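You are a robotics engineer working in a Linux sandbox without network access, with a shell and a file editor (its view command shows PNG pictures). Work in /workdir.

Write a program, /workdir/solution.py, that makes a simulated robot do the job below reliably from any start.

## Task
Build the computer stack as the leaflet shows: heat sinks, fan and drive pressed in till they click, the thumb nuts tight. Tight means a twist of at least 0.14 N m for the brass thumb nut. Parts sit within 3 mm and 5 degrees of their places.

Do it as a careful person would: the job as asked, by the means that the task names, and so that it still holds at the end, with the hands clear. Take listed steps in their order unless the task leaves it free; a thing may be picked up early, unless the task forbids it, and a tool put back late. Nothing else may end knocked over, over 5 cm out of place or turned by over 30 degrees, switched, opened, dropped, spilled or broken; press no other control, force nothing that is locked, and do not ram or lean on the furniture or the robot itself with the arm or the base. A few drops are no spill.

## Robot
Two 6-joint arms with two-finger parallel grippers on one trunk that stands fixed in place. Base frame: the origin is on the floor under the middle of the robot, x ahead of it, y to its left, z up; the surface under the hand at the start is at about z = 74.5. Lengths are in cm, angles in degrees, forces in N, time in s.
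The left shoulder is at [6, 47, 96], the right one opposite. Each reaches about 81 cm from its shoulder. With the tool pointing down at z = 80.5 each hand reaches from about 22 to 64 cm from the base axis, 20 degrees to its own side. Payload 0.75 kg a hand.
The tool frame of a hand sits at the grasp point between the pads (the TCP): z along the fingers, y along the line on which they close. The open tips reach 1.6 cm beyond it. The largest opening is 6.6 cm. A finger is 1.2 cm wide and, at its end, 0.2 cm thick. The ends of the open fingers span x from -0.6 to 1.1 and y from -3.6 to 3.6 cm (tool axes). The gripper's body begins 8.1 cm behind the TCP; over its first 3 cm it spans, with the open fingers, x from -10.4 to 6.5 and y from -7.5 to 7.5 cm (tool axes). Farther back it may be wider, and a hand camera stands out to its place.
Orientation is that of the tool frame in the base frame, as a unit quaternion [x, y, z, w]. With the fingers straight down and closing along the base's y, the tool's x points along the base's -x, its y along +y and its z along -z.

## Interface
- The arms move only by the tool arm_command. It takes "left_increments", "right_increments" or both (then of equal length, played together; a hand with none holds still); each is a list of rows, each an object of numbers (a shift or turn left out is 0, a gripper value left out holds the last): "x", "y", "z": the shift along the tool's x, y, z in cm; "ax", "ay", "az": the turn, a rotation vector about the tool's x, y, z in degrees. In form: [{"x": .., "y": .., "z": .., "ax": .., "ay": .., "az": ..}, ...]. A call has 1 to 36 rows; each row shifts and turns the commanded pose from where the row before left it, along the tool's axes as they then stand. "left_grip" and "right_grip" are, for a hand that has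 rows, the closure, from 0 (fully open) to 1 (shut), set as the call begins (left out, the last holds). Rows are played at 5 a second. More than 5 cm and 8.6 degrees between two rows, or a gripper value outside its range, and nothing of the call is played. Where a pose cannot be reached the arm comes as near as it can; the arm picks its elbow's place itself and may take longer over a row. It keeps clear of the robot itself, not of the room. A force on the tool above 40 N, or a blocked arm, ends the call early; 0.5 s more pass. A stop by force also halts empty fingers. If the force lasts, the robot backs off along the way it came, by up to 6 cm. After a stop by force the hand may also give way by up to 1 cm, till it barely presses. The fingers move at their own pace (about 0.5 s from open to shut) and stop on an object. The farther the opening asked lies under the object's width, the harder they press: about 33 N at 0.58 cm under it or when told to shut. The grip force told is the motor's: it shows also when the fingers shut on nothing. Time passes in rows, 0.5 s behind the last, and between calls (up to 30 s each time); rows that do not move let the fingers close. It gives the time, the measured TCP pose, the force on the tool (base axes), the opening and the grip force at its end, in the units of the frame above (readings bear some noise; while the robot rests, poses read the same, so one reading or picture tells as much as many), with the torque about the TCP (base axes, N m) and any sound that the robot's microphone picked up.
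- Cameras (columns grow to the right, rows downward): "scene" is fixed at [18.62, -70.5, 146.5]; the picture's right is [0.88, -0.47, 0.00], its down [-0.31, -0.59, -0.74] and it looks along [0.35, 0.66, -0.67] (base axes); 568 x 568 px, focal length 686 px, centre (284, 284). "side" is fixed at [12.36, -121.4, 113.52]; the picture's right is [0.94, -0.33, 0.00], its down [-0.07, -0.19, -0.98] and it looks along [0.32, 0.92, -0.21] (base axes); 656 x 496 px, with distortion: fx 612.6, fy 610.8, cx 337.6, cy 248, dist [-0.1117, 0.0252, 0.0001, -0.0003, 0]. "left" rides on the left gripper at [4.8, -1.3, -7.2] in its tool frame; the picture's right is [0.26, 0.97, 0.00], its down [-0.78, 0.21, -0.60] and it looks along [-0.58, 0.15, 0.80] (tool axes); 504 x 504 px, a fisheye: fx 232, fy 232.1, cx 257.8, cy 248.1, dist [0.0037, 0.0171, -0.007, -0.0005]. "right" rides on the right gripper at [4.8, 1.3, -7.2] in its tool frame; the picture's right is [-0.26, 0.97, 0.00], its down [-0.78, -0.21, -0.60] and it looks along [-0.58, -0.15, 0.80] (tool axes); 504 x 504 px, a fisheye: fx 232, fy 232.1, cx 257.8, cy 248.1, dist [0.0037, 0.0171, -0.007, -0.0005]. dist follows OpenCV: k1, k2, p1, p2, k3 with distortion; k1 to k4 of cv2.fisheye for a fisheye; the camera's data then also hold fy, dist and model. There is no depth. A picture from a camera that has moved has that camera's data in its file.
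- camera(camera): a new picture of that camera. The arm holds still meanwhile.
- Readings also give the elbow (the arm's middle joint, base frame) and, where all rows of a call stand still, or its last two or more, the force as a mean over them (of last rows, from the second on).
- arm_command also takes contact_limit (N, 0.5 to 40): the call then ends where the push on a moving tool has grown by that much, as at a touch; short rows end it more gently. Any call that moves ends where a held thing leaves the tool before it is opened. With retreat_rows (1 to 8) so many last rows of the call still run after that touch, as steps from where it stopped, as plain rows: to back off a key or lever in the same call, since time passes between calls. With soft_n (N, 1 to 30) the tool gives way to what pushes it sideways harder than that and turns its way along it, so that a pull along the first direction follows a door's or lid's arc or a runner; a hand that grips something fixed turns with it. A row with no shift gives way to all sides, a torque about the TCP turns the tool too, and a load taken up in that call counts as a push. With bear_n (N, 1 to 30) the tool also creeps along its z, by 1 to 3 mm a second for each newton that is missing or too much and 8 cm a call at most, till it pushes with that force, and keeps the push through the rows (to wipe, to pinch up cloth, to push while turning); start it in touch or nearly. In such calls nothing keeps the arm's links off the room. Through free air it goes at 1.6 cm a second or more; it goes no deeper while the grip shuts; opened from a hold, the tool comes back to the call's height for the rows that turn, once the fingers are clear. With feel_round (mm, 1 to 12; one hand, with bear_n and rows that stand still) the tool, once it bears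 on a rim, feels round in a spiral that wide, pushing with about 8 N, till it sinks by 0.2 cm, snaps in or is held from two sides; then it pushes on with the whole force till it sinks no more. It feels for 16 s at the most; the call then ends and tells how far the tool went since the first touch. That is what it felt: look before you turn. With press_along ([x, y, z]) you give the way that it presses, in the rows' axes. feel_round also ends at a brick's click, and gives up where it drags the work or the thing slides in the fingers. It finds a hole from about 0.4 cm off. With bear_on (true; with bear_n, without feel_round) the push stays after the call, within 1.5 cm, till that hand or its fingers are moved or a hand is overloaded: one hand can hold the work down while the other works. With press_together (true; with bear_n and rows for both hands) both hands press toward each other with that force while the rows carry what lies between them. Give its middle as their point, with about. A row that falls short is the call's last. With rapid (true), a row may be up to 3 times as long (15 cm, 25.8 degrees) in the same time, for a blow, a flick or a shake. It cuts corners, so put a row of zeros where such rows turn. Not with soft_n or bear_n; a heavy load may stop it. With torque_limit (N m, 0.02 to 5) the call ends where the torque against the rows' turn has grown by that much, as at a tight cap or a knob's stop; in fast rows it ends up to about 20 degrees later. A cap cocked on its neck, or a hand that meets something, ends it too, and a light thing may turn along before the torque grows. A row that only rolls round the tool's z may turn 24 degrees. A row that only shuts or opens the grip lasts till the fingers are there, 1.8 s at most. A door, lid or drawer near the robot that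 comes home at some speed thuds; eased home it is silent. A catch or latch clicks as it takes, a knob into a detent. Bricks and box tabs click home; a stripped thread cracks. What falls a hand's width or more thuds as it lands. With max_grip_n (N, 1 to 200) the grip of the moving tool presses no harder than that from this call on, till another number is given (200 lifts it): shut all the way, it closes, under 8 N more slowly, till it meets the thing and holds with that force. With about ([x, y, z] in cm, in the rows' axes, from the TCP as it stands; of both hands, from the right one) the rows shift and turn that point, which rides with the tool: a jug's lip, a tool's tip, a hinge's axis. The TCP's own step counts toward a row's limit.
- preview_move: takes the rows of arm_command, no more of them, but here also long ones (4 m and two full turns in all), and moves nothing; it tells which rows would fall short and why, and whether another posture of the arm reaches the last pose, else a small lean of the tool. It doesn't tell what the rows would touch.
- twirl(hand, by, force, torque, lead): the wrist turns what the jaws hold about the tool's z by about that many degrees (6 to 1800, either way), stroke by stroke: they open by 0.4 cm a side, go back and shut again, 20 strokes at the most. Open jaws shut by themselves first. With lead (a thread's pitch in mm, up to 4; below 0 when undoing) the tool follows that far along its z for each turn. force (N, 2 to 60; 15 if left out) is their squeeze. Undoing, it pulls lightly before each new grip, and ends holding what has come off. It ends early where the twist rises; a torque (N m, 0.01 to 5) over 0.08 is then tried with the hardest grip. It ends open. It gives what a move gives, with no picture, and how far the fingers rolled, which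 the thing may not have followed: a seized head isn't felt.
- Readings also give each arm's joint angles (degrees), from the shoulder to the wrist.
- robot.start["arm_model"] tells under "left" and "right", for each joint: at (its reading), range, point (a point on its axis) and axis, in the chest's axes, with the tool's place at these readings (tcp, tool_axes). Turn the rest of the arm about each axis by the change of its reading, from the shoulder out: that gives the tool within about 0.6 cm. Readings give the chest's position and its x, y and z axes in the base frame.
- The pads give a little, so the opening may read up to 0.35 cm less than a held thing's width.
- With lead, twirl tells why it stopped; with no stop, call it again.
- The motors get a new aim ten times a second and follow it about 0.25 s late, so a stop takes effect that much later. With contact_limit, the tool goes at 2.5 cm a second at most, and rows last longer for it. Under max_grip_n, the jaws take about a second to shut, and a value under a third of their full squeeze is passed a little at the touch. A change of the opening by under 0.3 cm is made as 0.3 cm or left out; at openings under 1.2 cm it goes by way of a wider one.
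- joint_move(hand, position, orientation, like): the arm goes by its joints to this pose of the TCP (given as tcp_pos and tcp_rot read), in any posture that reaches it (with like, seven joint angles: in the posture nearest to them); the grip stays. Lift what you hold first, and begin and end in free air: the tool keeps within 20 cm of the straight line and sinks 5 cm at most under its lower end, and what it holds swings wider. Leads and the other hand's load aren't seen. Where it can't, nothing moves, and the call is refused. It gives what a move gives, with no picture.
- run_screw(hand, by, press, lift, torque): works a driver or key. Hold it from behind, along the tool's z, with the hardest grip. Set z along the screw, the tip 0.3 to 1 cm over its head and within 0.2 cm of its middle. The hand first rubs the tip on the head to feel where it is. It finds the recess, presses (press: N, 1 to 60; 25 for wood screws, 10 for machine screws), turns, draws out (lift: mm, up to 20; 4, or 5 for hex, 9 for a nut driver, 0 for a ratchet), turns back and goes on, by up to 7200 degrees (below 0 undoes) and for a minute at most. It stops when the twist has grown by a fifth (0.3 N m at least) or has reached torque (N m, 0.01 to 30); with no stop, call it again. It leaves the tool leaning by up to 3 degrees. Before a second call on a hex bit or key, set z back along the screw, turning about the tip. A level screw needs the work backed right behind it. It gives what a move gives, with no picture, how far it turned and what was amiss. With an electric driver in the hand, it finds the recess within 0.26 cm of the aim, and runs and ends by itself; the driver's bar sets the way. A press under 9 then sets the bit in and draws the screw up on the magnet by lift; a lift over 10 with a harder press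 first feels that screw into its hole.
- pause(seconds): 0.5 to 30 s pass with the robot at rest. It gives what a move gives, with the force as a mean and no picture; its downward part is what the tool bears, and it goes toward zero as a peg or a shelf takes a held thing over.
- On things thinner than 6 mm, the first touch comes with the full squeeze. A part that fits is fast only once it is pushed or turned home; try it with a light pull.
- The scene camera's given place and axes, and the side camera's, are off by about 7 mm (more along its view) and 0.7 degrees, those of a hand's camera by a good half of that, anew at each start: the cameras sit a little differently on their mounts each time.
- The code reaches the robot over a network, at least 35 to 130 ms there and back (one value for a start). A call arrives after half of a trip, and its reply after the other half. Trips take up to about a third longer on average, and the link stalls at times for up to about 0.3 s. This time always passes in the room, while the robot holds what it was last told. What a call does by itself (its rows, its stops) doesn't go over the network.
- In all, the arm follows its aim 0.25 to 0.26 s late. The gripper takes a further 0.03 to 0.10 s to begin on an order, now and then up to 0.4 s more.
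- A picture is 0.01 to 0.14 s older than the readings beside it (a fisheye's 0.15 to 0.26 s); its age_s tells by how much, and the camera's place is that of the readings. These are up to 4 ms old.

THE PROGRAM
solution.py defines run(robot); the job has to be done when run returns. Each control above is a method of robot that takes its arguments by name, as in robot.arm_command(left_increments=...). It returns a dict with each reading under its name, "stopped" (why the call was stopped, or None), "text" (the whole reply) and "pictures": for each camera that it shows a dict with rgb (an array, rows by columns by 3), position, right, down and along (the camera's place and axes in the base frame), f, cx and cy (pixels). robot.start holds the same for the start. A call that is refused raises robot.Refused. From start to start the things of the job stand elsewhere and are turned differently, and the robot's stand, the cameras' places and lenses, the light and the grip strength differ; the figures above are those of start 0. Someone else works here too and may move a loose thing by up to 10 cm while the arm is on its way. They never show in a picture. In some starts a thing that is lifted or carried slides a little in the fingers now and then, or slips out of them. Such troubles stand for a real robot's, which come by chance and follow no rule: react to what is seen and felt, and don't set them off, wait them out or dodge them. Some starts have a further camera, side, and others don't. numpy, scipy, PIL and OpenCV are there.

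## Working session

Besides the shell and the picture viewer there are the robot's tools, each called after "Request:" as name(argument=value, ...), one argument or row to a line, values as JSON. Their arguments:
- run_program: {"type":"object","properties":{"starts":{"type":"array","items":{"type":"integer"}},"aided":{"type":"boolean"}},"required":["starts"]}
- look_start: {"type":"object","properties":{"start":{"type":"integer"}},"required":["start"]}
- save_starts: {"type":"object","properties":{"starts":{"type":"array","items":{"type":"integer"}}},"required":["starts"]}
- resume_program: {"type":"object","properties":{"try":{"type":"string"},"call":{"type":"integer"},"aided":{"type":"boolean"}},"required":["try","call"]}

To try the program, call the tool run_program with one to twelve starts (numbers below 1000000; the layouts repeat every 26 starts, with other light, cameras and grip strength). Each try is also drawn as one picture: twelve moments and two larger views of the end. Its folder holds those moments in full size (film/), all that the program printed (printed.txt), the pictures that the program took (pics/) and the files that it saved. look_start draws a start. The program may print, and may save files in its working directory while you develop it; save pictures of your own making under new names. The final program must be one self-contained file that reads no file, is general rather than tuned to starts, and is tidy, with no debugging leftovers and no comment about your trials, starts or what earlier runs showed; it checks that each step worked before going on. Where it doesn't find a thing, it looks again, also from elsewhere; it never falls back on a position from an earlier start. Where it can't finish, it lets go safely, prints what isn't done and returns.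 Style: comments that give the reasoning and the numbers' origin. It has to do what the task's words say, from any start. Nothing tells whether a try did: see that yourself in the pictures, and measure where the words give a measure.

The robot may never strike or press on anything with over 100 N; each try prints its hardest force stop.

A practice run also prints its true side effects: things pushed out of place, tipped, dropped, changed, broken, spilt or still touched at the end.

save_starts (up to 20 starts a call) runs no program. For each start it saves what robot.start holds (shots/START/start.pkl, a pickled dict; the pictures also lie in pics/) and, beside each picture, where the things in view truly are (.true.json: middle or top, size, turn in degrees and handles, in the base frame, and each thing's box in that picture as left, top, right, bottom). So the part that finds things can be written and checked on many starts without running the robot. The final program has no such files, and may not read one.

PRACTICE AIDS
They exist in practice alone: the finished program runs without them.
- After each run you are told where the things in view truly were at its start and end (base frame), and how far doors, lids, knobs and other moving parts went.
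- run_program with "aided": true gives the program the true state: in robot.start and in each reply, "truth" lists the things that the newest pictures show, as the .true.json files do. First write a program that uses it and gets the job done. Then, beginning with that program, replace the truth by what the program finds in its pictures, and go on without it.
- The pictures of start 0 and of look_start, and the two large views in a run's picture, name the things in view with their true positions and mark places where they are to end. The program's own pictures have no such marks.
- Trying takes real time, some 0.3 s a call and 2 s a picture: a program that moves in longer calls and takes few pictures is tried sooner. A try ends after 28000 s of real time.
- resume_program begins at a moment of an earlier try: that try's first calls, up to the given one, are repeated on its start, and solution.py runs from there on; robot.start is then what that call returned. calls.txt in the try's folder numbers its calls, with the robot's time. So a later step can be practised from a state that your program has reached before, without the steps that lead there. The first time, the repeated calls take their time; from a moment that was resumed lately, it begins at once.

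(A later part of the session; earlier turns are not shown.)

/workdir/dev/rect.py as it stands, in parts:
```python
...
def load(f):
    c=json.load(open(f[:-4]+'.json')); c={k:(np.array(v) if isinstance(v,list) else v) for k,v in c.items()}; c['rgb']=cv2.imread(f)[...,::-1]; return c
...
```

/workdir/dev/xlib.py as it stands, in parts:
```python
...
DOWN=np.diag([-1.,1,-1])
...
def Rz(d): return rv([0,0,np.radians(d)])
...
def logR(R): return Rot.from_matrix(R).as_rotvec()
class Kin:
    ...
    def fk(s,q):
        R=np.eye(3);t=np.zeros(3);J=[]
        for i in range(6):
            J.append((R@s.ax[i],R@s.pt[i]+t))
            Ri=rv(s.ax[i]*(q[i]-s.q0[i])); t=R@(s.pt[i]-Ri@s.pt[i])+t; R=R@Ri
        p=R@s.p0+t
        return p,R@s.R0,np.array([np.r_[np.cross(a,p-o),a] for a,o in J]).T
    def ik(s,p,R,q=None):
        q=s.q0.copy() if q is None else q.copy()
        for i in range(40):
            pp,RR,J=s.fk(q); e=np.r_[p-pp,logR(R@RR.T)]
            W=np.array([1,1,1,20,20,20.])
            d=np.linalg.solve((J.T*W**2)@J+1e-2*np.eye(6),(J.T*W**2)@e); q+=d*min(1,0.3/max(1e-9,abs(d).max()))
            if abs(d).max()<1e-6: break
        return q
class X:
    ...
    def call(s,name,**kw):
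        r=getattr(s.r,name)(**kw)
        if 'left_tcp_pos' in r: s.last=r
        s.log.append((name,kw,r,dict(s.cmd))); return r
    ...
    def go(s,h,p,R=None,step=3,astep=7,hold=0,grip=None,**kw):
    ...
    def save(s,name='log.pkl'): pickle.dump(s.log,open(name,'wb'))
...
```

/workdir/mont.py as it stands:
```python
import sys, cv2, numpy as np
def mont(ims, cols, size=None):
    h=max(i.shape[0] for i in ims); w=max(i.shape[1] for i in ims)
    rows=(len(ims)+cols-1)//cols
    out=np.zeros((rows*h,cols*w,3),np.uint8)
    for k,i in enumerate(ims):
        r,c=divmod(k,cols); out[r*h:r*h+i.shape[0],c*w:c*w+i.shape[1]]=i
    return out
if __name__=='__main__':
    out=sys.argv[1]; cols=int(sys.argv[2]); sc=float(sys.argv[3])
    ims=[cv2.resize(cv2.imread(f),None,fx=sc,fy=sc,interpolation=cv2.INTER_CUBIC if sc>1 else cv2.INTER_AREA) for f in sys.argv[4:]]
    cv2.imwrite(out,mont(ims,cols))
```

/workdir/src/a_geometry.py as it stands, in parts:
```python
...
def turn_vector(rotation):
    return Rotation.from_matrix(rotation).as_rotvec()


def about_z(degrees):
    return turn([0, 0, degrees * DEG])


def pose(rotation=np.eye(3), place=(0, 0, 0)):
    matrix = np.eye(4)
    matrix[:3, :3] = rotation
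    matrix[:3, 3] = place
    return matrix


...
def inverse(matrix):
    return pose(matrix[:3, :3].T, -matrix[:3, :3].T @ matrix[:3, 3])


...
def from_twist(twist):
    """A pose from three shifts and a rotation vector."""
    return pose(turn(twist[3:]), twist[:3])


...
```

```bash
cd /workdir; cat > dev/an9b.py <<'EOF'
exec(open('/workdir/dev/core.py').read())
sys.path.insert(0,'/workdir/dev'); from xlib import Kin
out=pickle.load(open('/workdir/v/an9.pkl','rb'))
print(out[10]['model']['left'])
for S,d in out.items():
    K=Kin(d['model']['left']); res=[r for r in d['res'][:32] if r['sup']>.6]
    # read pose vs model fk
    Q=[np.radians(np.array(r['q'])[[0,1,3,4,5,6]]) for r in res]
    e=[]
    for r,q in zip(res,Q):
        p,R,J=K.fk(q); e.append(np.r_[r['tool'][:3,3]-p,turn_vector(r['tool'][:3,:3]@R.T)/DEG])
    print(S,'read-fk mean',np.mean(e,0),'sd',np.std(e,0))
    def model(x,r,q,mode):
        p,R,J=K.fk(q)
        dq=x[:6]*DEG
        if mode>=1:
            tau=J[2]/50   # gravity at tool
            dq=dq+np.r_[0,x[18]*tau[1],x[19]*tau[2],x[20]*tau[3],x[21]*tau[4],0]*DEG
        p2,R2,_=K.fk(q+dq)
        D=pose(R2,p2)@inverse(pose(R,p))
        return from_twist(np.r_[x[6:9],0,0,0])@pose(about_z(x[11]),r['tool'][:3,3]-about_z(x[11])@r['tool'][:3,3]*0-r['tool'][:3,3]*1+ (np.eye(3)-about_z(x[11]))@np.array([47,27,0]))@D@r['tool']@from_twist(np.r_[x[12:15],x[15:18]*DEG])
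    for mode in (0,1):
      for tight in (1,0):
        def f(x):
            o=[]
            for r,q in zip(res,Q):
                T=model(x,r,q,mode)
                o+=list((r['true'][:3,3]-T[:3,3])/.03)+list(turn_vector(r['true'][:3,:3]@T[:3,:3].T)/DEG/.1)
            sg=np.r_[[3]*6,[.05]*3,1,1,.4,[.02 if tight else .3]*3,[.3]*3,[2]*4]
            return np.r_[o,x/sg]
        s=least_squares(f,np.zeros(22),loss='soft_l1')
        e=f(s.x)[:-22].reshape(-1,6)*np.r_[[.03]*3,[.1]*3]
        print(' mode',mode,'dq',s.x[:6],'frame',s.x[6:9],s.x[11].round(2),'mount',s.x[12:18],'sag',s.x[18:],'\n     res sd',e.std(0),'max',abs(e).max(0))
EOF
python dev/an9b.py
```

```text
{'at': [20.35, 2.85, 0.0, 82.67, -0.05, 95.31, 20.3], 'range': [[-175.0, 175.0], [-104.0, 70.0], [0.0, 0.0], [2.0, 178.0], [-175.0, 175.0], [-105.0, 126.0], [-175.0, 175.0]], 'point': [[6.0, 47.0, -4.8], [6.0, 47.0, 0.0], [6.0, 47.0, 0.0], [12.98, 44.41, 29.67], [31.67, 37.48, 31.23], [41.02, 34.01, 32.01], [40.88, 34.08, 21.53]], 'axis': [[0.0, 0.0, -1.0], [0.3477, 0.9376, 0.0], [0.0, 0.0, 0.0], [0.3477, 0.9376, 0.0], [-0.9347, 0.3467, -0.078], [0.3477, 0.9376, 0.0009], [0.0134, -0.006, 0.9999]], 'slides': [False, False, False, False, False, False, False], 'tcp': [40.76, 34.13, 12.04], 'tool_axes': [[-0.9999, 0.0, 0.0126], [0.0, 1.0, 0.006], [-0.0126, 0.006, -0.9999]]}
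10 read-fk mean [-0.   -0.    0.   -0.01 -0.    0.02] sd [0.03 0.03 0.03 0.05 0.07 0.05]
 mode 0 dq [-0.62 -0.28  0.35  1.51 -0.19  3.71] frame [ 0.04 -0.01  0.02] -0.49 mount [-0.    0.01 -0.03  0.21 -0.21 -0.03] sag [0. 0. 0. 0.] 
     res sd [0.02 0.02 0.04 0.08 0.14 0.06] max [0.07 0.06 0.15 0.23 0.31 0.15]
 mode 0 dq [-0.62 -0.26  0.32  1.51 -0.17  3.72] frame [ 0.03 -0.01 -0.  ] -0.49 mount [-0.01  0.01 -0.05  0.21 -0.22 -0.03] sag [0. 0. 0. 0.] 
     res sd [0.02 0.02 0.04 0.08 0.14 0.06] max [0.06 0.06 0.15 0.23 0.31 0.15]
 mode 1 dq [-0.61 -0.76  0.52  1.51 -0.2   3.74] frame [ 0.09 -0.02  0.01] -0.49 mount [-0.01  0.01 -0.01  0.22 -0.22 -0.03] sag [-0.39  0.08 -0.82 -0.32] 
     res sd [0.02 0.02 0.04 0.08 0.12 0.06] max [0.06 0.06 0.12 0.18 0.24 0.14]
 mode 1 dq [-0.6  -0.76  0.53  1.51 -0.19  3.74] frame [ 0.09 -0.02  0.  ] -0.49 mount [-0.01  0.01 -0.02  0.22 -0.22 -0.03] sag [-0.39  0.1  -0.79 -0.29] 
     res sd [0.02 0.02 0.04 0.08 0.12 0.06] max [0.06 0.06 0.12 0.18 0.25 0.15]
15 read-fk mean [-0.   -0.01 -0.    0.    0.02 -0.01] sd [0.03 0.02 0.03 0.05 0.07 0.04]
 mode 0 dq [-1.3   0.01 -0.2   3.11 -1.02  2.48] frame [-0.54  0.03  0.  ] -0.06 mount [-0.    0.01 -0.01  0.11 -0.15 -0.03] sag [0. 0. 0. 0.] 
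     res sd [0.04 0.03 0.05 0.12 0.12 0.08] max [0.1  0.07 0.2  0.28 0.29 0.28]
 mode 0 dq [-1.3   0.04 -0.24  3.11 -1.    2.48] frame [-0.54  0.03 -0.01] -0.06 mount [-0.    0.02 -0.03  0.11 -0.17 -0.03] sag [0. 0. 0. 0.] 
     res sd [0.04 0.03 0.05 0.12 0.12 0.08] max [0.1  0.07 0.19 0.29 0.29 0.28]
 mode 1 dq [-1.31  0.   -0.24  3.11 -1.02  2.48] frame [-0.55  0.03  0.01] -0.07 mount [-0.    0.01 -0.    0.12 -0.15 -0.03] sag [-0.02 -0.01  0.03 -0.33] 
     res sd [0.03 0.03 0.05 0.12 0.11 0.08] max [0.09 0.07 0.19 0.28 0.29 0.28]
 mode 1 dq [-1.31  0.02 -0.24  3.11 -1.01  2.49] frame [-0.56  0.03  0.  ] -0.07 mount [-0.    0.02 -0.02  0.11 -0.15 -0.03] sag [-0.02  0.01  0.07 -0.3 ] 
     res sd [0.04 0.03 0.05 0.12 0.11 0.08] max [0.09 0.07 0.19 0.27 0.29 0.28]
23 read-fk mean [-0.   -0.    0.   -0.    0.01  0.01] sd [0.03 0.03 0.03 0.06 0.07 0.07]
 mode 0 dq [ 1.78  0.2  -0.2  -4.4   0.36 -0.38] frame [ 0.11 -0.04  0.  ] 0.51 mount [-0.01 -0.   -0.01 -0.   -0.19  0.01] sag [0. 0. 0. 0.] 
     res sd [0.03 0.03 0.07 0.11 0.15 0.08] max [0.09 0.05 0.33 0.2  0.63 0.17]
 mode 0 dq [ 1.78  0.22 -0.22 -4.4   0.37 -0.38] frame [ 0.11 -0.04 -0.01] 0.51 mount [-0.02 -0.   -0.03  0.   -0.2   0.01] sag [0. 0. 0. 0.] 
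     res sd [0.03 0.03 0.06 0.11 0.15 0.08] max [0.08 0.05 0.33 0.2  0.62 0.17]
 mode 1 dq [ 1.77  0.2  -0.49 -4.4   0.39 -0.39] frame [ 0.09 -0.03  0.01] 0.5 mount [-0.01 -0.    0.    0.   -0.19  0.01] sag [-0.02 -0.41 -0.47  0.3 ] 
     res sd [0.03 0.03 0.06 0.11 0.14 0.07] max [0.08 0.05 0.29 0.2  0.59 0.15]
 mode 1 dq [ 1.77  0.18 -0.47 -4.4   0.39 -0.38] frame [ 0.09 -0.03  0.01] 0.5 mount [-0.02 -0.    0.    0.01 -0.19  0.01] sag [-0.03 -0.42 -0.48  0.31] 
     res sd [0.03 0.03 0.06 0.11 0.14 0.07] max [0.07 0.05 0.29 0.2  0.59 0.15]
```

```bash
cd /workdir
cat > solution.py <<'EOF'
import sys; sys.path.insert(0,'/workdir/dev')
from xlib import *
def run(robot):
    x=X(robot); x.verbose=False
    h='left'; K=Kin(robot.start['arm_model'][h])
    x.go('right',[25,-30,100],DOWN)
    def jm(p,R):
        r=x.call('joint_move',hand=h,position=list(map(float,p)),orientation=list(Rot.from_matrix(R).as_quat())); x.cmd[h]=(np.array(p,float),R)
    def Q(): return K.ik(*x.pose(h))
    def goq(q,n,hold=1):
        p,R,_=K.fk(q); p0,R0=x.cmd[h]
        d=np.linalg.norm(p-p0); a=np.degrees(np.linalg.norm(logR(R0.T@R)))
        x.go(h,p,R,step=max(d/n*1.0001,1e-6),astep=7,hold=hold)
    rng=np.random.default_rng(0)
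    P=np.array([48,25,92.]); jm(P,DOWN); q0=K.ik(P,DOWN)
    # lag after a move of given size and duration, all joints together
    sg=np.array([1,1,-1,1,1,1])
    band=np.radians([.2,.9,.45,.4,.3,.4])
    for size in (3,1.5,.7,.3):
      for n in (1,3,8):
        for rep in range(2):
          for s in (1,-1):
            goq(q0-s*sg*np.radians(3),2); goq(q0-s*sg*np.radians(size)+s*sg*band,2); qa=Q()
            qc=q0+s*sg*band
            goq(qc,n); qb=Q()
            x.call('pause',seconds=2); qd=Q()
            print(size,n,s,'moved',np.degrees(qb-qa)*s*sg,'lag',np.degrees(qc-qb)*s*sg,'creep',np.degrees(qd-qb)*s*sg)
    x.save()
EOF
```

```text
(no output)
```

Request:
run_program(
  starts=[10],
  aided=true,
)

```text
start 10: the program ran to its end; ended at 327 s after 194 calls; force stops 0; side effects: none; picture: runs/010_start10/film.png
truly, at the start (base frame, cm): stack frame middle [47.1, 28.7, 78.2], turned -91.0 degrees; main board middle [30.2, 37.9, 75.4], turned 162.0 degrees; add-on board middle [38.1, 50.8, 76.2], turned -79.0 degrees; vented top panel middle [47.2, 52.5, 75.8], turned -79.0 degrees; long spacer middle [35.7, 2.8, 76.6], turned 52.0 degrees; short spacer middle [51.6, -8.5, 75.6], turned 142.0 degrees; long spacer middle [58.3, -8.1, 76.0], turned 48.0 degrees; short spacer middle [26.5, 18.4, 75.6], turned -18.0 degrees; long spacer middle [27.0, 1.8, 76.0], turned -85.0 degrees; short spacer middle [30.8, 18.7, 75.6], turned 74.0 degrees; long spacer middle [50.5, 16.4, 76.0], turned -23.0 degrees; short spacer middle [59.1, 4.6, 75.6], turned -146.0 degrees; large heat sink middle [59.1, 24.5, 75.3], turned 32.0 degrees; small heat sink middle [59.0, -2.7, 75.2], turned 150.0 degrees; small fan middle [38.9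, 20.1, 75.1], turned -97.0 degrees; finned drive middle [38.2, 31.0, 75.1], turned 8.0 degrees
truly, at the end (base frame, cm): stack frame middle [47.1, 28.7, 78.2], turned -91.0 degrees; main board middle [30.2, 37.9, 75.4], turned 162.0 degrees; add-on board middle [38.1, 50.8, 76.2], turned -79.0 degrees; vented top panel middle [47.2, 52.5, 75.8], turned -79.0 degrees; long spacer middle [35.7, 2.8, 76.6], turned 52.0 degrees; short spacer middle [51.6, -8.5, 75.6], turned 142.0 degrees; long spacer middle [58.3, -8.1, 76.0], turned 48.0 degrees; short spacer middle [26.5, 18.4, 75.6], turned -18.0 degrees; long spacer middle [27.0, 1.8, 76.0], turned -85.0 degrees; short spacer middle [30.8, 18.7, 75.6], turned 74.0 degrees; long spacer middle [50.5, 16.4, 76.0], turned -23.0 degrees; short spacer middle [59.1, 4.6, 75.6], turned -146.0 degrees; large heat sink middle [59.1, 24.5, 75.3], turned 32.0 degrees; small heat sink middle [59.0, -2.7, 75.2], turned 150.0 degrees; small fan middle [38.9, 20.1, 75.1], turned -97.0 degrees; finned drive middle [38.2, 31.0, 75.1], turned 8.0 degrees
5 0.   0.08 0.02]
0.7 3 -1 moved [0.77 0.56 0.3  0.69 0.44 1.26] lag [-0.05  1.67 -0.53 -0.07 -0.06 -0.29] creep [0.01 0.06 0.07 0.   0.   0.01]
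0.7 3 1 moved [0.48 0.53 0.21 0.61 0.29 0.64] lag [ 0.28 -0.12  1.34  0.26  0.47  0.17] creep [ 0.04 -0.    0.04 -0.06 -0.06 -0.06]
0.7 3 -1 moved [0.56 0.79 0.82 0.84 0.78 0.43] lag [ 0.05  1.42 -0.89 -0.01 -0.33  0.26] creep [ 0.02  0.05  0.04  0.   -0.01  0.02]
0.7 8 1 moved [0.65 1.16 1.31 0.73 0.96 0.65] lag [ 0.2  -0.31  1.21  0.31  0.37  0.19] creep [-0.01 -0.08 -0.1   0.05 -0.18  0.09]
0.7 8 -1 moved [0.5  0.73 0.61 0.78 0.54 0.39] lag [ 0.07  1.46 -0.84  0.1  -0.11  0.01] creep [ 0.02  0.05  0.03  0.   -0.03  0.02]
0.7 8 1 moved [0.45 0.48 0.55 0.72 0.62 0.35] lag [0.31 0.31 2.15 0.26 1.1  0.33] creep [ 0.03  0.06  0.13 -0.    0.08 -0.08]
0.7 8 -1 moved [0.35 0.54 0.59 0.67 0.75 0.27] lag [ 0.2   1.6  -0.64 -0.   -0.    0.29] creep [ 0.02  0.05  0.04  0.   -0.01  0.02]
0.3 1 1 moved [ 0.05  0.36  0.34 -0.04  0.4   0.52] lag [ 0.2   0.26  2.    0.52  0.75 -0.21] creep [0.01 0.07 0.18 0.   0.11 0.01]
0.3 1 -1 moved [0.09 0.5  0.85 0.18 0.91 0.49] lag [ 0.16  1.75 -0.72 -0.01 -0.48  0.02] creep [ 0.02  0.05  0.03  0.   -0.02  0.02]
0.3 1 1 moved [ 0.04  0.1   0.01  0.7  -0.05  0.28] lag [ 0.3  -0.09  1.84  0.15  1.25  0.12] creep [0.02 0.05 0.11 0.   0.06 0.02]
0.3 1 -1 moved [0.2  0.35 0.53 0.28 0.69 0.12] lag [-0.02  1.58 -0.99  0.04 -0.49  0.17] creep [ 0.05  0.16  0.22 -0.05  0.22  0.06]
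0.3 3 1 moved [0.06 0.3  0.5  0.16 0.25 0.13] lag [0.24 0.44 2.29 0.32 1.21 0.12] creep [0.02 0.05 0.12 0.   0.07 0.02]
0.3 3 -1 moved [0.2  0.25 0.28 0.28 0.54 0.23] lag [ 0.04  1.62 -0.74  0.15 -0.33  0.09] creep [ 0.02  0.14  0.17  0.06  0.13 -0.  ]
0.3 3 1 moved [0.21 0.17 0.22 0.06 0.15 0.42] lag [ 0.29 -0.13  1.47  0.47  0.76  0.01] creep [ 0.04 -0.01 -0.01 -0.05 -0.1   0.06]
0.3 3 -1 moved [0.04 0.14 0.36 0.28 0.73 0.18] lag [-0.01  1.26 -1.22  0.09 -0.55 -0.06] creep [-0.01  0.12  0.14  0.05  0.12 -0.02]
0.3 8 1 moved [0.09 0.77 1.21 0.12 0.9  0.05] lag [0.18 0.05 1.86 0.37 1.02 0.16] creep [0.02 0.06 0.1  0.   0.04 0.02]
0.3 8 -1 moved [ 0.39  0.18  0.01  0.44 -0.12  0.49] lag [ 0.07  1.66 -0.81  0.05 -0.12  0.37] creep [ 0.02  0.01 -0.09  0.   -0.1   0.02]
0.3 8 1 moved [0.04 0.39 0.67 0.65 0.22 0.08] lag [0.29 0.37 2.19 0.16 1.14 0.22] creep [0.02 0.04 0.05 0.   0.01 0.02]
0.3 8 -1 moved [ 0.25  0.16 -0.    0.33 -0.06  0.26] lag [ 0.2   1.58 -0.88 -0.11 -0.16  0.44] creep [ 0.02  0.05  0.03  0.   -0.03  0.02]
```

```bash
cd /workdir; cat runs/010*/printed.txt
```

```text
3 1 1 moved [2.96 1.75 2.06 2.98 2.69 2.47] lag [0.11 0.39 1.74 0.16 0.67 0.49] creep [-0.01  0.05  0.12 -0.    0.07 -0.01]
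3 1 -1 moved [2.77 2.02 2.84 3.32 3.   2.7 ] lag [ 0.07  1.99 -0.08 -0.05  0.33  0.28] creep [ 0.01  0.04  0.01  0.   -0.03  0.01]
3 1 1 moved [3.23 2.24 2.51 2.87 2.7  2.9 ] lag [-0.08  0.14  1.44  0.1   0.52  0.32] creep [-0.04  0.01  0.09  0.1   0.03 -0.07]
3 1 -1 moved [3.14 2.27 2.61 2.76 2.95 2.98] lag [-0.06  1.91  0.06  0.26  0.13  0.07] creep [ 0.01  0.04  0.01  0.   -0.03  0.01]
3 3 1 moved [3.32 2.51 2.75 2.5  2.99 3.54] lag [-0.03 -0.41  1.04  0.51  0.45 -0.09] creep [-0.01  0.01  0.04  0.11 -0.03  0.08]
3 3 -1 moved [2.94 2.16 2.2  2.97 2.54 2.72] lag [0.09 1.91 0.11 0.16 0.49 0.24] creep [-0.01  0.12  0.14  0.05  0.12 -0.02]
3 3 1 moved [3.13 1.88 1.97 2.67 2.37 3.33] lag [-0.06 -0.16  1.2   0.36  0.58 -0.19] creep [0.02 0.06 0.15 0.   0.08 0.01]
3 3 -1 moved [2.93 2.32 3.07 3.12 3.03 2.79] lag [ 0.07  2.   -0.37  0.16 -0.07  0.22] creep [-0.01  0.12  0.14  0.05  0.12 -0.14]
3 8 1 moved [3.12 2.35 2.81 2.67 3.   3.3 ] lag [ 0.08 -0.12  1.24  0.3   0.47 -0.15] creep [0.02 0.05 0.11 0.   0.06 0.02]
3 8 -1 moved [2.77 2.32 2.24 3.13 2.48 2.71] lag [ 0.26  1.68 -0.31 -0.06  0.15  0.14] creep [ 0.02  0.05  0.03  0.   -0.03  0.02]
3 8 1 moved [3.09 2.7  2.87 2.67 2.97 3.38] lag [ 0.06 -0.32  1.21  0.46  0.43 -0.1 ] creep [-0.   -0.04 -0.02  0.05 -0.14 -0.02]
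3 8 -1 moved [2.98 2.23 2.47 3.04 2.85 2.95] lag [ 0.12  1.66 -0.61 -0.06 -0.12  0.11] creep [ 0.02  0.05  0.03  0.   -0.03  0.02]
1.5 1 1 moved [1.65 1.07 1.01 1.49 1.19 1.77] lag [ 0.06  0.36  1.66  0.36  0.52 -0.08] creep [0.   0.06 0.13 0.   0.08 0.  ]
1.5 1 -1 moved [1.75 1.79 1.95 1.34 1.7  1.82] lag [-0.17  1.62 -0.67  0.15 -0.25 -0.12] creep [ 0.04  0.05 -0.05  0.   -0.11  0.04]
1.5 1 1 moved [1.43 1.19 0.96 1.44 1.16 1.56] lag [0.14 0.02 1.65 0.36 0.84 0.12] creep [0.02 0.07 0.14 0.   0.07 0.02]
1.5 1 -1 moved [1.56 1.22 1.09 1.39 1.26 1.85] lag [-0.03  2.17  0.07 -0.01  0.14 -0.17] creep [ 0.01  0.04  0.02  0.   -0.01  0.01]
1.5 3 1 moved [1.39 1.12 0.89 1.59 0.95 1.6 ] lag [0.28 0.03 1.4  0.21 0.79 0.2 ] creep [0.02 0.05 0.11 0.   0.06 0.02]
1.5 3 -1 moved [1.55 1.79 2.02 1.49 1.81 1.36] lag [ 0.14  1.73 -0.38  0.05 -0.03  0.1 ] creep [ 0.01  0.05  0.09 -0.    0.03 -0.1 ]
1.5 3 1 moved [1.41 1.65 2.03 1.49 1.87 1.75] lag [ 0.24 -0.26  0.84  0.26  0.36  0.02] creep [-0.03  0.03  0.09  0.1   0.01 -0.06]
1.5 3 -1 moved [1.47 1.69 1.56 1.55 1.57 1.25] lag [ 0.06  1.81 -0.37 -0.01 -0.2   0.15] creep [ 0.02  0.06  0.02  0.   -0.04  0.02]
1.5 8 1 moved [1.3  1.21 0.71 1.59 0.94 1.5 ] lag [0.29 0.18 1.89 0.16 1.03 0.22] creep [0.02 0.05 0.11 0.   0.06 0.02]
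1.5 8 -1 moved [1.47 1.76 1.93 1.45 1.91 1.74] lag [ 0.16  1.48 -0.98  0.15 -0.42 -0.02] creep [ 0.02  0.05  0.03  0.   -0.03  0.02]
1.5 8 1 moved [1.6  1.33 1.49 1.28 1.5  1.43] lag [0.2  0.09 1.71 0.48 0.78 0.38] creep [ 0.04 -0.01 -0.   -0.05 -0.09  0.06]
1.5 8 -1 moved [1.52 1.47 1.32 1.33 1.4  1.48] lag [ 0.06  1.4  -0.91  0.15 -0.28 -0.13] creep [ 0.04 -0.02 -0.08 -0.06 -0.17 -0.06]
0.7 1 1 moved [0.48 0.58 0.4  1.1  0.58 0.83] lag [0.3  0.31 2.12 0.04 0.92 0.27] creep [0.02 0.06 0.15 0.   0.08 0.02]
0.7 1 -1 moved [0.7  0.65 0.64 0.89 0.59 0.44] lag [-0.13  1.31 -1.25  0.1  -0.37 -0.06] creep [ 0.02  0.05  0.04  0.   -0.01  0.02]
0.7 1 1 moved [0.44 0.8  0.92 0.51 0.78 0.4 ] lag [0.3  0.06 2.16 0.37 1.06 0.39] creep [-0.02  0.02  0.05  0.11 -0.02 -0.05]
0.7 1 -1 moved [0.57 0.8  0.72 0.52 0.57 0.87] lag [ 0.19  1.74 -0.63  0.15 -0.08 -0.11] creep [-0.06  0.11  0.09  0.27 -0.03 -0.02]
0.7 3 1 moved [0.47 0.9  1.06 0.88 0.76 0.54] lag [0.1  0.11 1.84 0.31 0.84 0.22] creep [0.02 0.06 0.15 0.   0.08 0.02]
0.7 3 -1 moved [0.77 0.56 0.3  0.69 0.44 1.26] lag [-0.05  1.67 -0.53 -0.07 -0.06 -0.29] creep [0.01 0.06 0.07 0.   0.   0.01]
0.7 3 1 moved [0.48 0.53 0.21 0.61 0.29 0.64] lag [ 0.28 -0.12  1.34  0.26  0.47  0.17] creep [ 0.04 -0.    0.04 -0.06 -0.06 -0.06]
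0.7 3 -1 moved [0.56 0.79 0.82 0.84 0.78 0.43] lag [ 0.05  1.42 -0.89 -0.01 -0.33  0.26] creep [ 0.02  0.05  0.04  0.   -0.01  0.02]
0.7 8 1 moved [0.65 1.16 1.31 0.73 0.96 0.65] lag [ 0.2  -0.31  1.21  0.31  0.37  0.19] creep [-0.01 -0.08 -0.1   0.05 -0.18  0.09]
0.7 8 -1 moved [0.5  0.73 0.61 0.78 0.54 0.39] lag [ 0.07  1.46 -0.84  0.1  -0.11  0.01] creep [ 0.02  0.05  0.03  0.   -0.03  0.02]
0.7 8 1 moved [0.45 0.48 0.55 0.72 0.62 0.35] lag [0.31 0.31 2.15 0.26 1.1  0.33] creep [ 0.03  0.06  0.13 -0.    0.08 -0.08]
0.7 8 -1 moved [0.35 0.54 0.59 0.67 0.75 0.27] lag [ 0.2   1.6  -0.64 -0.   -0.    0.29] creep [ 0.02  0.05  0.04  0.   -0.01  0.02]
0.3 1 1 moved [ 0.05  0.36  0.34 -0.04  0.4   0.52] lag [ 0.2   0.26  2.    0.52  0.75 -0.21] creep [0.01 0.07 0.18 0.   0.11 0.01]
0.3 1 -1 moved [0.09 0.5  0.85 0.18 0.91 0.49] lag [ 0.16  1.75 -0.72 -0.01 -0.48  0.02] creep [ 0.02  0.05  0.03  0.   -0.02  0.02]
0.3 1 1 moved [ 0.04  0.1   0.01  0.7  -0.05  0.28] lag [ 0.3  -0.09  1.84  0.15  1.25  0.12] creep [0.02 0.05 0.11 0.   0.06 0.02]
0.3 1 -1 moved [0.2  0.35 0.53 0.28 0.69 0.12] lag [-0.02  1.58 -0.99  0.04 -0.49  0.17] creep [ 0.05  0.16  0.22 -0.05  0.22  0.06]
0.3 3 1 moved [0.06 0.3  0.5  0.16 0.25 0.13] lag [0.24 0.44 2.29 0.32 1.21 0.12] creep [0.02 0.05 0.12 0.   0.07 0.02]
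0.3 3 -1 moved [0.2  0.25 0.28 0.28 0.54 0.23] lag [ 0.04  1.62 -0.74  0.15 -0.33  0.09] creep [ 0.02  0.14  0.17  0.06  0.13 -0.  ]
0.3 3 1 moved [0.21 0.17 0.22 0.06 0.15 0.42] lag [ 0.29 -0.13  1.47  0.47  0.76  0.01] creep [ 0.04 -0.01 -0.01 -0.05 -0.1   0.06]
0.3 3 -1 moved [0.04 0.14 0.36 0.28 0.73 0.18] lag [-0.01  1.26 -1.22  0.09 -0.55 -0.06] creep [-0.01  0.12  0.14  0.05  0.12 -0.02]
0.3 8 1 moved [0.09 0.77 1.21 0.12 0.9  0.05] lag [0.18 0.05 1.86 0.37 1.02 0.16] creep [0.02 0.06 0.1  0.   0.04 0.02]
0.3 8 -1 moved [ 0.39  0.18  0.01  0.44 -0.12  0.49] lag [ 0.07  1.66 -0.81  0.05 -0.12  0.37] creep [ 0.02  0.01 -0.09  0.   -0.1   0.02]
0.3 8 1 moved [0.04 0.39 0.67 0.65 0.22 0.08] lag [0.29 0.37 2.19 0.16 1.14 0.22] creep [0.02 0.04 0.05 0.   0.01 0.02]
0.3 8 -1 moved [ 0.25  0.16 -0.    0.33 -0.06  0.26] lag [ 0.2   1.58 -0.88 -0.11 -0.16  0.44] creep [ 0.02  0.05  0.03  0.   -0.03  0.02]
```

```bash
cd /workdir; cat > dev/an10.py <<'EOF'
import sys; sys.path.insert(0,'/workdir/dev')
from xlib import *
log=pickle.load(open('/workdir/runs/010_start10/log.pkl','rb'))
h='left';K=Kin(log[0][2]['arm_model'][h])
rows=[]
for i,(n,kw,r,c) in enumerate(log):
    if n=='pause':
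        r0=log[i-1][2]
        p=np.array(r0[h+'_tcp_pos']);R=Rot.from_quat(r0[h+'_tcp_rot']).as_matrix()
        pc,Rc=c[h]; A=Rz(np.degrees(np.arctan2(25-47,48-6)))
        qj=np.array(r0[h+'_joint angles'])[[0,1,3,4,5,6]]
        rows.append(np.r_[A.T@(p-pc),A.T@np.degrees(logR(R@Rc.T)),qj-np.degrees(K.ik(pc,Rc)),A.T@np.array(r0[h+'_force'])])
rows=np.array(rows)
for s in (0,1):
    a=rows[s::2]; print(a); print('mean',a.mean(0)); print('sd  ',a.std(0)); print(np.corrcoef(a[:,6:12].T))
EOF
python dev/an10.py
```

```text
[[ -0.61   0.14  -0.54   0.14   0.68  -0.43  -0.14  -0.41   1.67  -0.23  -0.64  -0.49 -10.33  -0.11  -1.3 ]
 [ -0.53  -0.03  -0.6    0.09   0.78  -0.43   0.06  -0.21   1.47  -0.13  -0.54  -0.39  -8.13  -0.42  -0.1 ]
 [ -0.4    0.15  -0.85   0.5    0.99  -0.09   0.06   0.39   1.07  -0.43  -0.54   0.21  -7.74   0.12  -0.4 ]
 [ -0.42   0.07  -0.73   0.35   0.79   0.03   0.06   0.19   1.17  -0.43  -0.54   0.21 -11.41   0.01  -1.  ]
 [ -0.47   0.17  -0.71   0.3    0.89   0.14  -0.04   0.19   1.17  -0.33  -0.44   0.11  -9.89   0.13   0.1 ]
 [ -0.49   0.21  -0.86   0.44   1.1    0.03  -0.04   0.29   1.27  -0.43  -0.44   0.11 -10.6   -0.02  -1.9 ]
 [ -0.63   0.17  -0.53   0.35   0.79   0.03  -0.04  -0.31   1.57  -0.43  -0.44   0.01 -11.05  -0.03  -1.3 ]
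 [ -0.54   0.24  -0.8    0.35   0.79  -0.09  -0.14  -0.01   1.57  -0.33  -0.74  -0.19 -10.03   0.62  -0.3 ]
 [ -0.43   0.31  -0.67   0.2    0.58   0.03  -0.24   0.09   1.27  -0.23  -0.64  -0.09  -9.25  -0.44  -1.2 ]
 [ -0.31   0.29  -0.63   0.25   0.73   0.14  -0.24   0.29   0.77  -0.23  -0.34  -0.09 -10.61   0.43  -0.6 ]
 [ -0.58   0.29  -0.79   0.15   0.68   0.03  -0.34  -0.21   1.87  -0.13  -0.94  -0.29 -11.12   1.18  -0.3 ]
 [ -0.58   0.33  -0.77   0.45   0.84  -0.32  -0.24  -0.11   1.67  -0.43  -0.74  -0.49 -11.17  -0.43  -0.9 ]
 [ -0.72   0.26  -0.79   0.04   0.88   0.03  -0.34  -0.31   2.07  -0.03  -0.84  -0.19 -10.65   0.29  -0.8 ]
 [ -0.72   0.37  -1.02   0.34   1.04  -0.2   -0.24  -0.11   2.17  -0.33  -1.04  -0.49 -10.88   0.51  -0.6 ]
 [ -0.63   0.19  -0.82   0.29   0.89  -0.2   -0.04  -0.11   1.77  -0.33  -0.84  -0.19  -9.63   0.49  -0.8 ]
 [ -0.52   0.31  -0.76   0.24   0.99   0.03  -0.24   0.09   1.27  -0.33  -0.44  -0.19 -10.03   0.62  -0.6 ]
 [ -0.51   0.26  -0.85   0.29   1.14  -0.09  -0.14   0.19   1.27  -0.33  -0.44  -0.09 -10.31   0.92  -1.2 ]
 [ -0.67   0.35  -0.81   0.25   0.73  -0.09  -0.34  -0.21   1.97  -0.33  -0.94  -0.29 -10.3    0.7   -1.5 ]
 [ -0.73   0.34  -0.78   0.5    0.99   0.26  -0.24  -0.21   1.97  -0.53  -0.64   0.21 -10.71   1.05  -0.8 ]
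 [ -0.5    0.3   -0.99   0.15   0.68   0.14  -0.34   0.09   1.87  -0.23  -1.24   0.01  -9.76   0.31  -0.5 ]
 [ -0.7    0.3   -0.77   0.3    0.63   0.03  -0.24  -0.41   2.17  -0.33  -1.04  -0.09 -10.58  -0.92  -0.5 ]
 [ -0.49   0.4   -0.84   0.45   0.84   0.14  -0.24   0.19   1.47  -0.53  -0.74   0.01  -8.81   0.01  -0.5 ]
 [ -0.58   0.27  -0.88   0.35   0.79  -0.09  -0.14  -0.01   1.77  -0.43  -0.94   0.01 -10.24  -0.06  -0.7 ]
 [ -0.68   0.29  -0.78   0.15   0.68   0.03  -0.24  -0.31   2.07  -0.23  -1.04  -0.09  -5.01  -0.14  -0.3 ]]
mean [-0.56  0.25 -0.77  0.29  0.83 -0.04 -0.17 -0.03  1.6  -0.32 -0.72 -0.11 -9.93  0.2  -0.75]
sd   [0.11 0.1  0.12 0.13 0.15 0.17 0.13 0.23 0.38 0.12 0.24 0.21 1.36 0.5  0.46]
[[ 1.    0.32 -0.52 -0.31  0.56  0.33]
 [ 0.32  1.   -0.79 -0.34  0.47  0.52]
 [-0.52 -0.79  1.    0.18 -0.83 -0.37]
 [-0.31 -0.34  0.18  1.   -0.22 -0.48]
 [ 0.56  0.47 -0.83 -0.22  1.    0.27]
 [ 0.33  0.52 -0.37 -0.48  0.27  1.  ]]
[[-0.3  -0.04 -1.68  0.05  2.4   0.2   0.06  1.99  0.07 -0.03  0.36  0.31 13.99  0.67 -1.4 ]
 [-0.16 -0.04 -1.55 -0.25  1.98  0.2  -0.04  1.99 -0.13  0.27  0.16  0.11 12.76 -0.43 -0.7 ]
 [-0.26 -0.13 -1.52 -0.16  2.29  0.2   0.16  1.89 -0.03  0.17  0.36  0.31 13.83 -0.32 -0.5 ]
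 [-0.31 -0.11 -1.83 -0.16  2.29  0.2   0.06  1.89  0.47  0.07 -0.14  0.31 13.11 -0.24 -0.1 ]
 [-0.33 -0.2  -1.54  0.05  2.14 -0.14  0.26  1.69  0.27 -0.03  0.16  0.11 13.2  -0.42 -0.6 ]
 [-0.38 -0.08 -1.67  0.05  2.14 -0.03  0.06  1.69  0.57 -0.03 -0.04  0.11 13.36  0.57  0.  ]
 [-0.37  0.09 -1.67 -0.15  2.03  0.09 -0.14  1.69  0.57  0.17 -0.24 -0.19 11.77 -0.49 -1.5 ]
 [-0.18  0.03 -1.76  0.    2.24 -0.14 -0.04  2.19 -0.13 -0.03  0.16 -0.09 14.39  0.54 -1.2 ]
 [-0.31 -0.13 -1.62 -0.05  2.09 -0.03  0.16  1.69  0.37  0.07 -0.04  0.21 12.76 -0.88 -0.8 ]
 [-0.25 -0.05 -1.68  0.    1.99  0.09  0.06  1.79  0.47  0.07 -0.24  0.11 13.65 -0.41 -1.5 ]
 [-0.45 -0.18 -1.71 -0.15  2.03 -0.14  0.16  1.49  0.97  0.07 -0.34  0.01 12.57 -0.3  -2.1 ]
 [-0.46 -0.1  -1.61 -0.15  2.03 -0.14  0.06  1.49  0.87  0.17 -0.14 -0.09 13.24  0.16 -1.1 ]
 [-0.6   0.07 -1.7  -0.1   2.19  0.09 -0.14  1.29  1.27  0.07 -0.44 -0.09 12.79 -0.07 -1.4 ]
 [-0.42 -0.21 -1.75 -0.15  2.29 -0.26  0.26  1.79  0.57  0.17  0.06 -0.09 12.5  -1.24 -1.4 ]
 [-0.37  0.06 -1.64  0.05  2.14 -0.26 -0.04  1.69  0.57 -0.03 -0.14 -0.39 13.11 -0.02 -0.7 ]
 [-0.44 -0.04 -1.62  0.    1.98  0.2   0.06  1.39  0.87 -0.03 -0.34  0.21 12.14 -0.76 -1.3 ]
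 [-0.49 -0.09 -1.62 -0.1   2.19 -0.03  0.06  1.49  0.77  0.17 -0.04  0.01 12.72 -1.01 -0.8 ]
 [-0.44 -0.17 -1.64 -0.    2.24  0.09  0.16  1.49  0.77 -0.03 -0.14  0.31 13.44 -0.86 -0.7 ]
 [-0.32 -0.13 -1.8   0.    1.99 -0.14  0.16  1.79  0.67 -0.03 -0.44  0.01 11.91 -0.76  0.4 ]
 [-0.45  0.   -1.8  -0.05  2.09  0.2  -0.04  1.49  1.07  0.07 -0.54  0.11 12.2   0.63 -0.9 ]
 [-0.38 -0.09 -1.71 -0.15  2.03  0.09  0.06  1.59  0.77  0.17 -0.44  0.11 13.45  0.61 -1.  ]
 [-0.51 -0.02 -1.65 -0.1   1.93 -0.03  0.06  1.19  1.27  0.07 -0.54  0.01 13.56 -0.24 -0.9 ]
 [-0.49 -0.08 -1.77 -0.06  2.34  0.32  0.06  1.69  0.87  0.07 -0.14  0.41  6.9  -0.45 -2.8 ]
 [-0.5  -0.13 -1.74  0.1   2.29  0.2   0.16  1.49  0.97 -0.13 -0.24  0.41 11.57 -1.84 -0.9 ]]
mean [-0.38 -0.07 -1.68 -0.06  2.14  0.04  0.07  1.67  0.61  0.07 -0.14  0.09 12.71 -0.32 -1.  ]
sd   [0.11 0.08 0.08 0.09 0.13 0.16 0.1  0.23 0.39 0.1  0.25 0.19 1.4  0.62 0.65]
[[ 1.    0.03 -0.09 -0.2   0.25  0.4 ]
 [ 0.03  1.   -0.91  0.06  0.72  0.07]
 [-0.09 -0.91  1.   -0.12 -0.85 -0.09]
 [-0.2   0.06 -0.12  1.    0.09 -0.21]
 [ 0.25  0.72 -0.85  0.09  1.    0.2 ]
 [ 0.4   0.07 -0.09 -0.21  0.2   1.  ]]
```

```bash
cd /workdir; cat > solution.py <<'EOF'
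import sys; sys.path.insert(0,'/workdir/dev')
from xlib import *
def run(robot):
    x=X(robot); x.verbose=False
    h='left'; K=Kin(robot.start['arm_model'][h])
    def jm(p,R):
        r=x.call('joint_move',hand=h,position=list(map(float,p)),orientation=list(Rot.from_matrix(R).as_quat())); x.cmd[h]=(np.array(p,float),R)
    P=np.array([50,40,88.]); jm(P,DOWN)
    def show(t):
        p,R=x.pose(h); print(t,p-P,np.degrees(logR(R@DOWN.T)),x.last[h+'_force'],x.last['time'])
    def rows(rs,**kw): x.call('arm_command',left_increments=rs,**kw)
    show('jm')
    for i in range(6): rows([dict(x=0)]*3); show('zero')
    for i in range(8): rows([dict(z=-1)]*3+[dict(z=1)]*3+[dict(x=0)]*2); show('updown')
    for i in range(8): rows([dict(z=-3)]+[dict(z=0)]*2+[dict(z=.25)]*12+[dict(x=0)]*2); show('updown slow')
    for i in range(8): rows([dict(y=-1)]*2+[dict(y=1)]*2+[dict(x=0)]*2); show('side')
    for i in range(6): rows([dict(z=-1)]*3); jm(P,DOWN); show('up jm')
    for i in range(14): rows([dict(y=.04)]+[dict(x=0)]*2); show('y+.04')
    for i in range(14): rows([dict(x=-.04)]+[dict(x=0)]*2); show('x+.04')
    x.save()
EOF
```

```text
(no output)
```

Request:
run_program(
  starts=[10],
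  aided=true,
)

```text
start 10: the program ran to its end; ended at 121 s after 71 calls; force stops 0; side effects: none; picture: runs/011_start10/film.png
truly, at the start (base frame, cm): stack frame middle [47.1, 28.7, 78.2], turned -91.0 degrees; main board middle [30.2, 37.9, 75.4], turned 162.0 degrees; add-on board middle [38.1, 50.8, 76.2], turned -79.0 degrees; vented top panel middle [47.2, 52.5, 75.8], turned -79.0 degrees; long spacer middle [35.7, 2.8, 76.6], turned 52.0 degrees; short spacer middle [51.6, -8.5, 75.6], turned 142.0 degrees; long spacer middle [58.3, -8.1, 76.0], turned 48.0 degrees; short spacer middle [26.5, 18.4, 75.6], turned -18.0 degrees; long spacer middle [27.0, 1.8, 76.0], turned -85.0 degrees; short spacer middle [30.8, 18.7, 75.6], turned 74.0 degrees; long spacer middle [50.5, 16.4, 76.0], turned -23.0 degrees; short spacer middle [59.1, 4.6, 75.6], turned -146.0 degrees; large heat sink middle [59.1, 24.5, 75.3], turned 32.0 degrees; small heat sink middle [59.0, -2.7, 75.2], turned 150.0 degrees; small fan middle [38.9, 20.1, 75.1], turned -97.0 degrees; finned drive middle [38.2, 31.0, 75.1], turned 8.0 degrees
truly, at the end (base frame, cm): stack frame middle [47.1, 28.7, 78.2], turned -91.0 degrees; main board middle [30.2, 37.9, 75.4], turned 162.0 degrees; add-on board middle [38.1, 50.8, 76.2], turned -79.0 degrees; vented top panel middle [47.2, 52.5, 75.8], turned -79.0 degrees; long spacer middle [35.7, 2.8, 76.6], turned 52.0 degrees; short spacer middle [51.6, -8.5, 75.6], turned 142.0 degrees; long spacer middle [58.3, -8.1, 76.0], turned 48.0 degrees; short spacer middle [26.5, 18.4, 75.6], turned -18.0 degrees; long spacer middle [27.0, 1.8, 76.0], turned -85.0 degrees; short spacer middle [30.8, 18.7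, 75.6], turned 74.0 degrees; long spacer middle [50.5, 16.4, 76.0], turned -23.0 degrees; short spacer middle [59.1, 4.6, 75.6], turned -146.0 degrees; large heat sink middle [59.1, 24.5, 75.3], turned 32.0 degrees; small heat sink middle [59.0, -2.7, 75.2], turned 150.0 degrees; small fan middle [38.9, 20.1, 75.1], turned -97.0 degrees; finned drive middle [38.2, 31.0, 75.1], turned 8.0 degrees
 -0.18 -0.88] [ 0.34  1.26 -0.11] [4.6, -1.1, 0.3] 70.0
side [-0.22  0.02 -0.9 ] [0.23 1.15 0.  ] [4.9, 0.3, -0.2] 71.8
side [-0.36  0.   -1.02] [0.34 1.38 0.  ] [7.7, -1.5, 0.8] 73.6
up jm [-0.15  0.   -0.22] [0.11 0.46 0.  ] [1.9, 0.9, 3.6] 75.8
up jm [-0.1  -0.02 -0.21] [0.11 0.46 0.  ] [1.7, 0.1, 3.3] 77.9
up jm [-0.17 -0.01 -0.19] [0.11 0.34 0.  ] [0.0, -0.3, 3.8] 80.1
up jm [-0.12 -0.01 -0.21] [0.11 0.46 0.  ] [1.4, 0.0, 3.5] 82.2
up jm [-0.15  0.   -0.22] [0.11 0.46 0.  ] [1.9, -0.5, 3.2] 84.4
up jm [-0.15  0.   -0.2 ] [0.11 0.46 0.  ] [1.0, -0.2, 3.9] 86.5
y+.04 [-0.17 -0.01 -0.25] [0.11 0.46 0.  ] [0.9, -0.1, 3.0] 87.8
y+.04 [-0.2   0.01 -0.29] [ 0.11  0.46 -0.11] [-0.4, -0.8, 2.2] 89.0
y+.04 [-0.22  0.05 -0.32] [ 0.11  0.57 -0.11] [-0.7, -0.5, 2.9] 90.2
y+.04 [-0.23  0.06 -0.34] [ 0.23  0.57 -0.11] [-0.7, -0.1, 2.6] 91.4
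y+.04 [-0.24  0.06 -0.36] [ 0.23  0.57 -0.11] [0.4, -0.3, 1.8] 92.7
y+.04 [-0.24  0.11 -0.39] [ 0.23  0.57 -0.11] [-2.6, -0.2, 1.8] 93.9
y+.04 [-0.24  0.16 -0.41] [ 0.23  0.69 -0.11] [-1.1, -0.1, 1.9] 95.1
y+.04 [-0.25  0.16 -0.42] [ 0.23  0.69 -0.11] [-1.9, -0.9, 2.8] 96.3
y+.04 [-0.23  0.24 -0.44] [ 0.23  0.69 -0.11] [0.4, -0.4, 2.5] 97.6
y+.04 [-0.23  0.29 -0.46] [ 0.23  0.69 -0.11] [0.3, -0.4, 2.3] 98.8
y+.04 [-0.26  0.32 -0.49] [ 0.23  0.69 -0.11] [0.6, -0.3, 2.0] 100.0
y+.04 [-0.26  0.32 -0.5 ] [ 0.23  0.69 -0.11] [-0.5, 0.2, 2.7] 101.2
y+.04 [-0.27  0.33 -0.52] [ 0.23  0.8  -0.11] [-0.5, 0.4, 2.8] 102.5
y+.04 [-0.23  0.48 -0.52] [ 0.23  0.8  -0.11] [-3.0, 0.3, 1.5] 103.7
x+.04 [-0.23  0.48 -0.53] [ 0.23  0.8  -0.11] [-4.0, 0.0, 0.4] 104.9
x+.04 [-0.22  0.54 -0.51] [ 0.23  0.8  -0.11] [-4.1, 0.5, 0.7] 106.1
x+.04 [-0.21  0.54 -0.51] [ 0.23  0.8  -0.11] [-7.7, 0.9, -1.2] 107.4
x+.04 [-0.2   0.54 -0.5 ] [ 0.23  0.8  -0.11] [-6.6, 1.0, 0.1] 108.6
x+.04 [-0.19  0.54 -0.5 ] [ 0.23  0.8  -0.11] [-6.9, -0.2, 1.1] 109.8
x+.04 [-0.18  0.54 -0.51] [ 0.23  0.8  -0.11] [-6.6, 1.0, 1.4] 111.1
x+.04 [-0.17  0.54 -0.52] [ 0.23  0.8  -0.11] [-6.8, 0.7, 0.5] 112.3
x+.04 [-0.07  0.52 -0.63] [ 0.23  0.8  -0.11] [-9.0, 0.2, 0.0] 113.6
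x+.04 [-0.05  0.52 -0.62] [ 0.23  0.8  -0.11] [-8.9, 1.4, 0.1] 114.8
x+.04 [-0.04  0.53 -0.62] [ 0.23  0.8  -0.11] [-7.9, 0.3, 0.2] 116.0
x+.04 [-0.02  0.53 -0.61] [ 0.23  0.8  -0.11] [-6.9, 0.9, 0.2] 117.2
x+.04 [ 0.03  0.53 -0.6 ] [ 0.23  0.8  -0.11] [-8.9, 2.3, -0.6] 118.5
x+.04 [ 0.09  0.5  -0.62] [ 0.23  0.8  -0.11] [-9.7, 1.7, -0.3] 119.7
x+.04 [ 0.13  0.5  -0.64] [ 0.23  0.8  -0.11] [-9.3, 1.9, 0.4] 120.9
```

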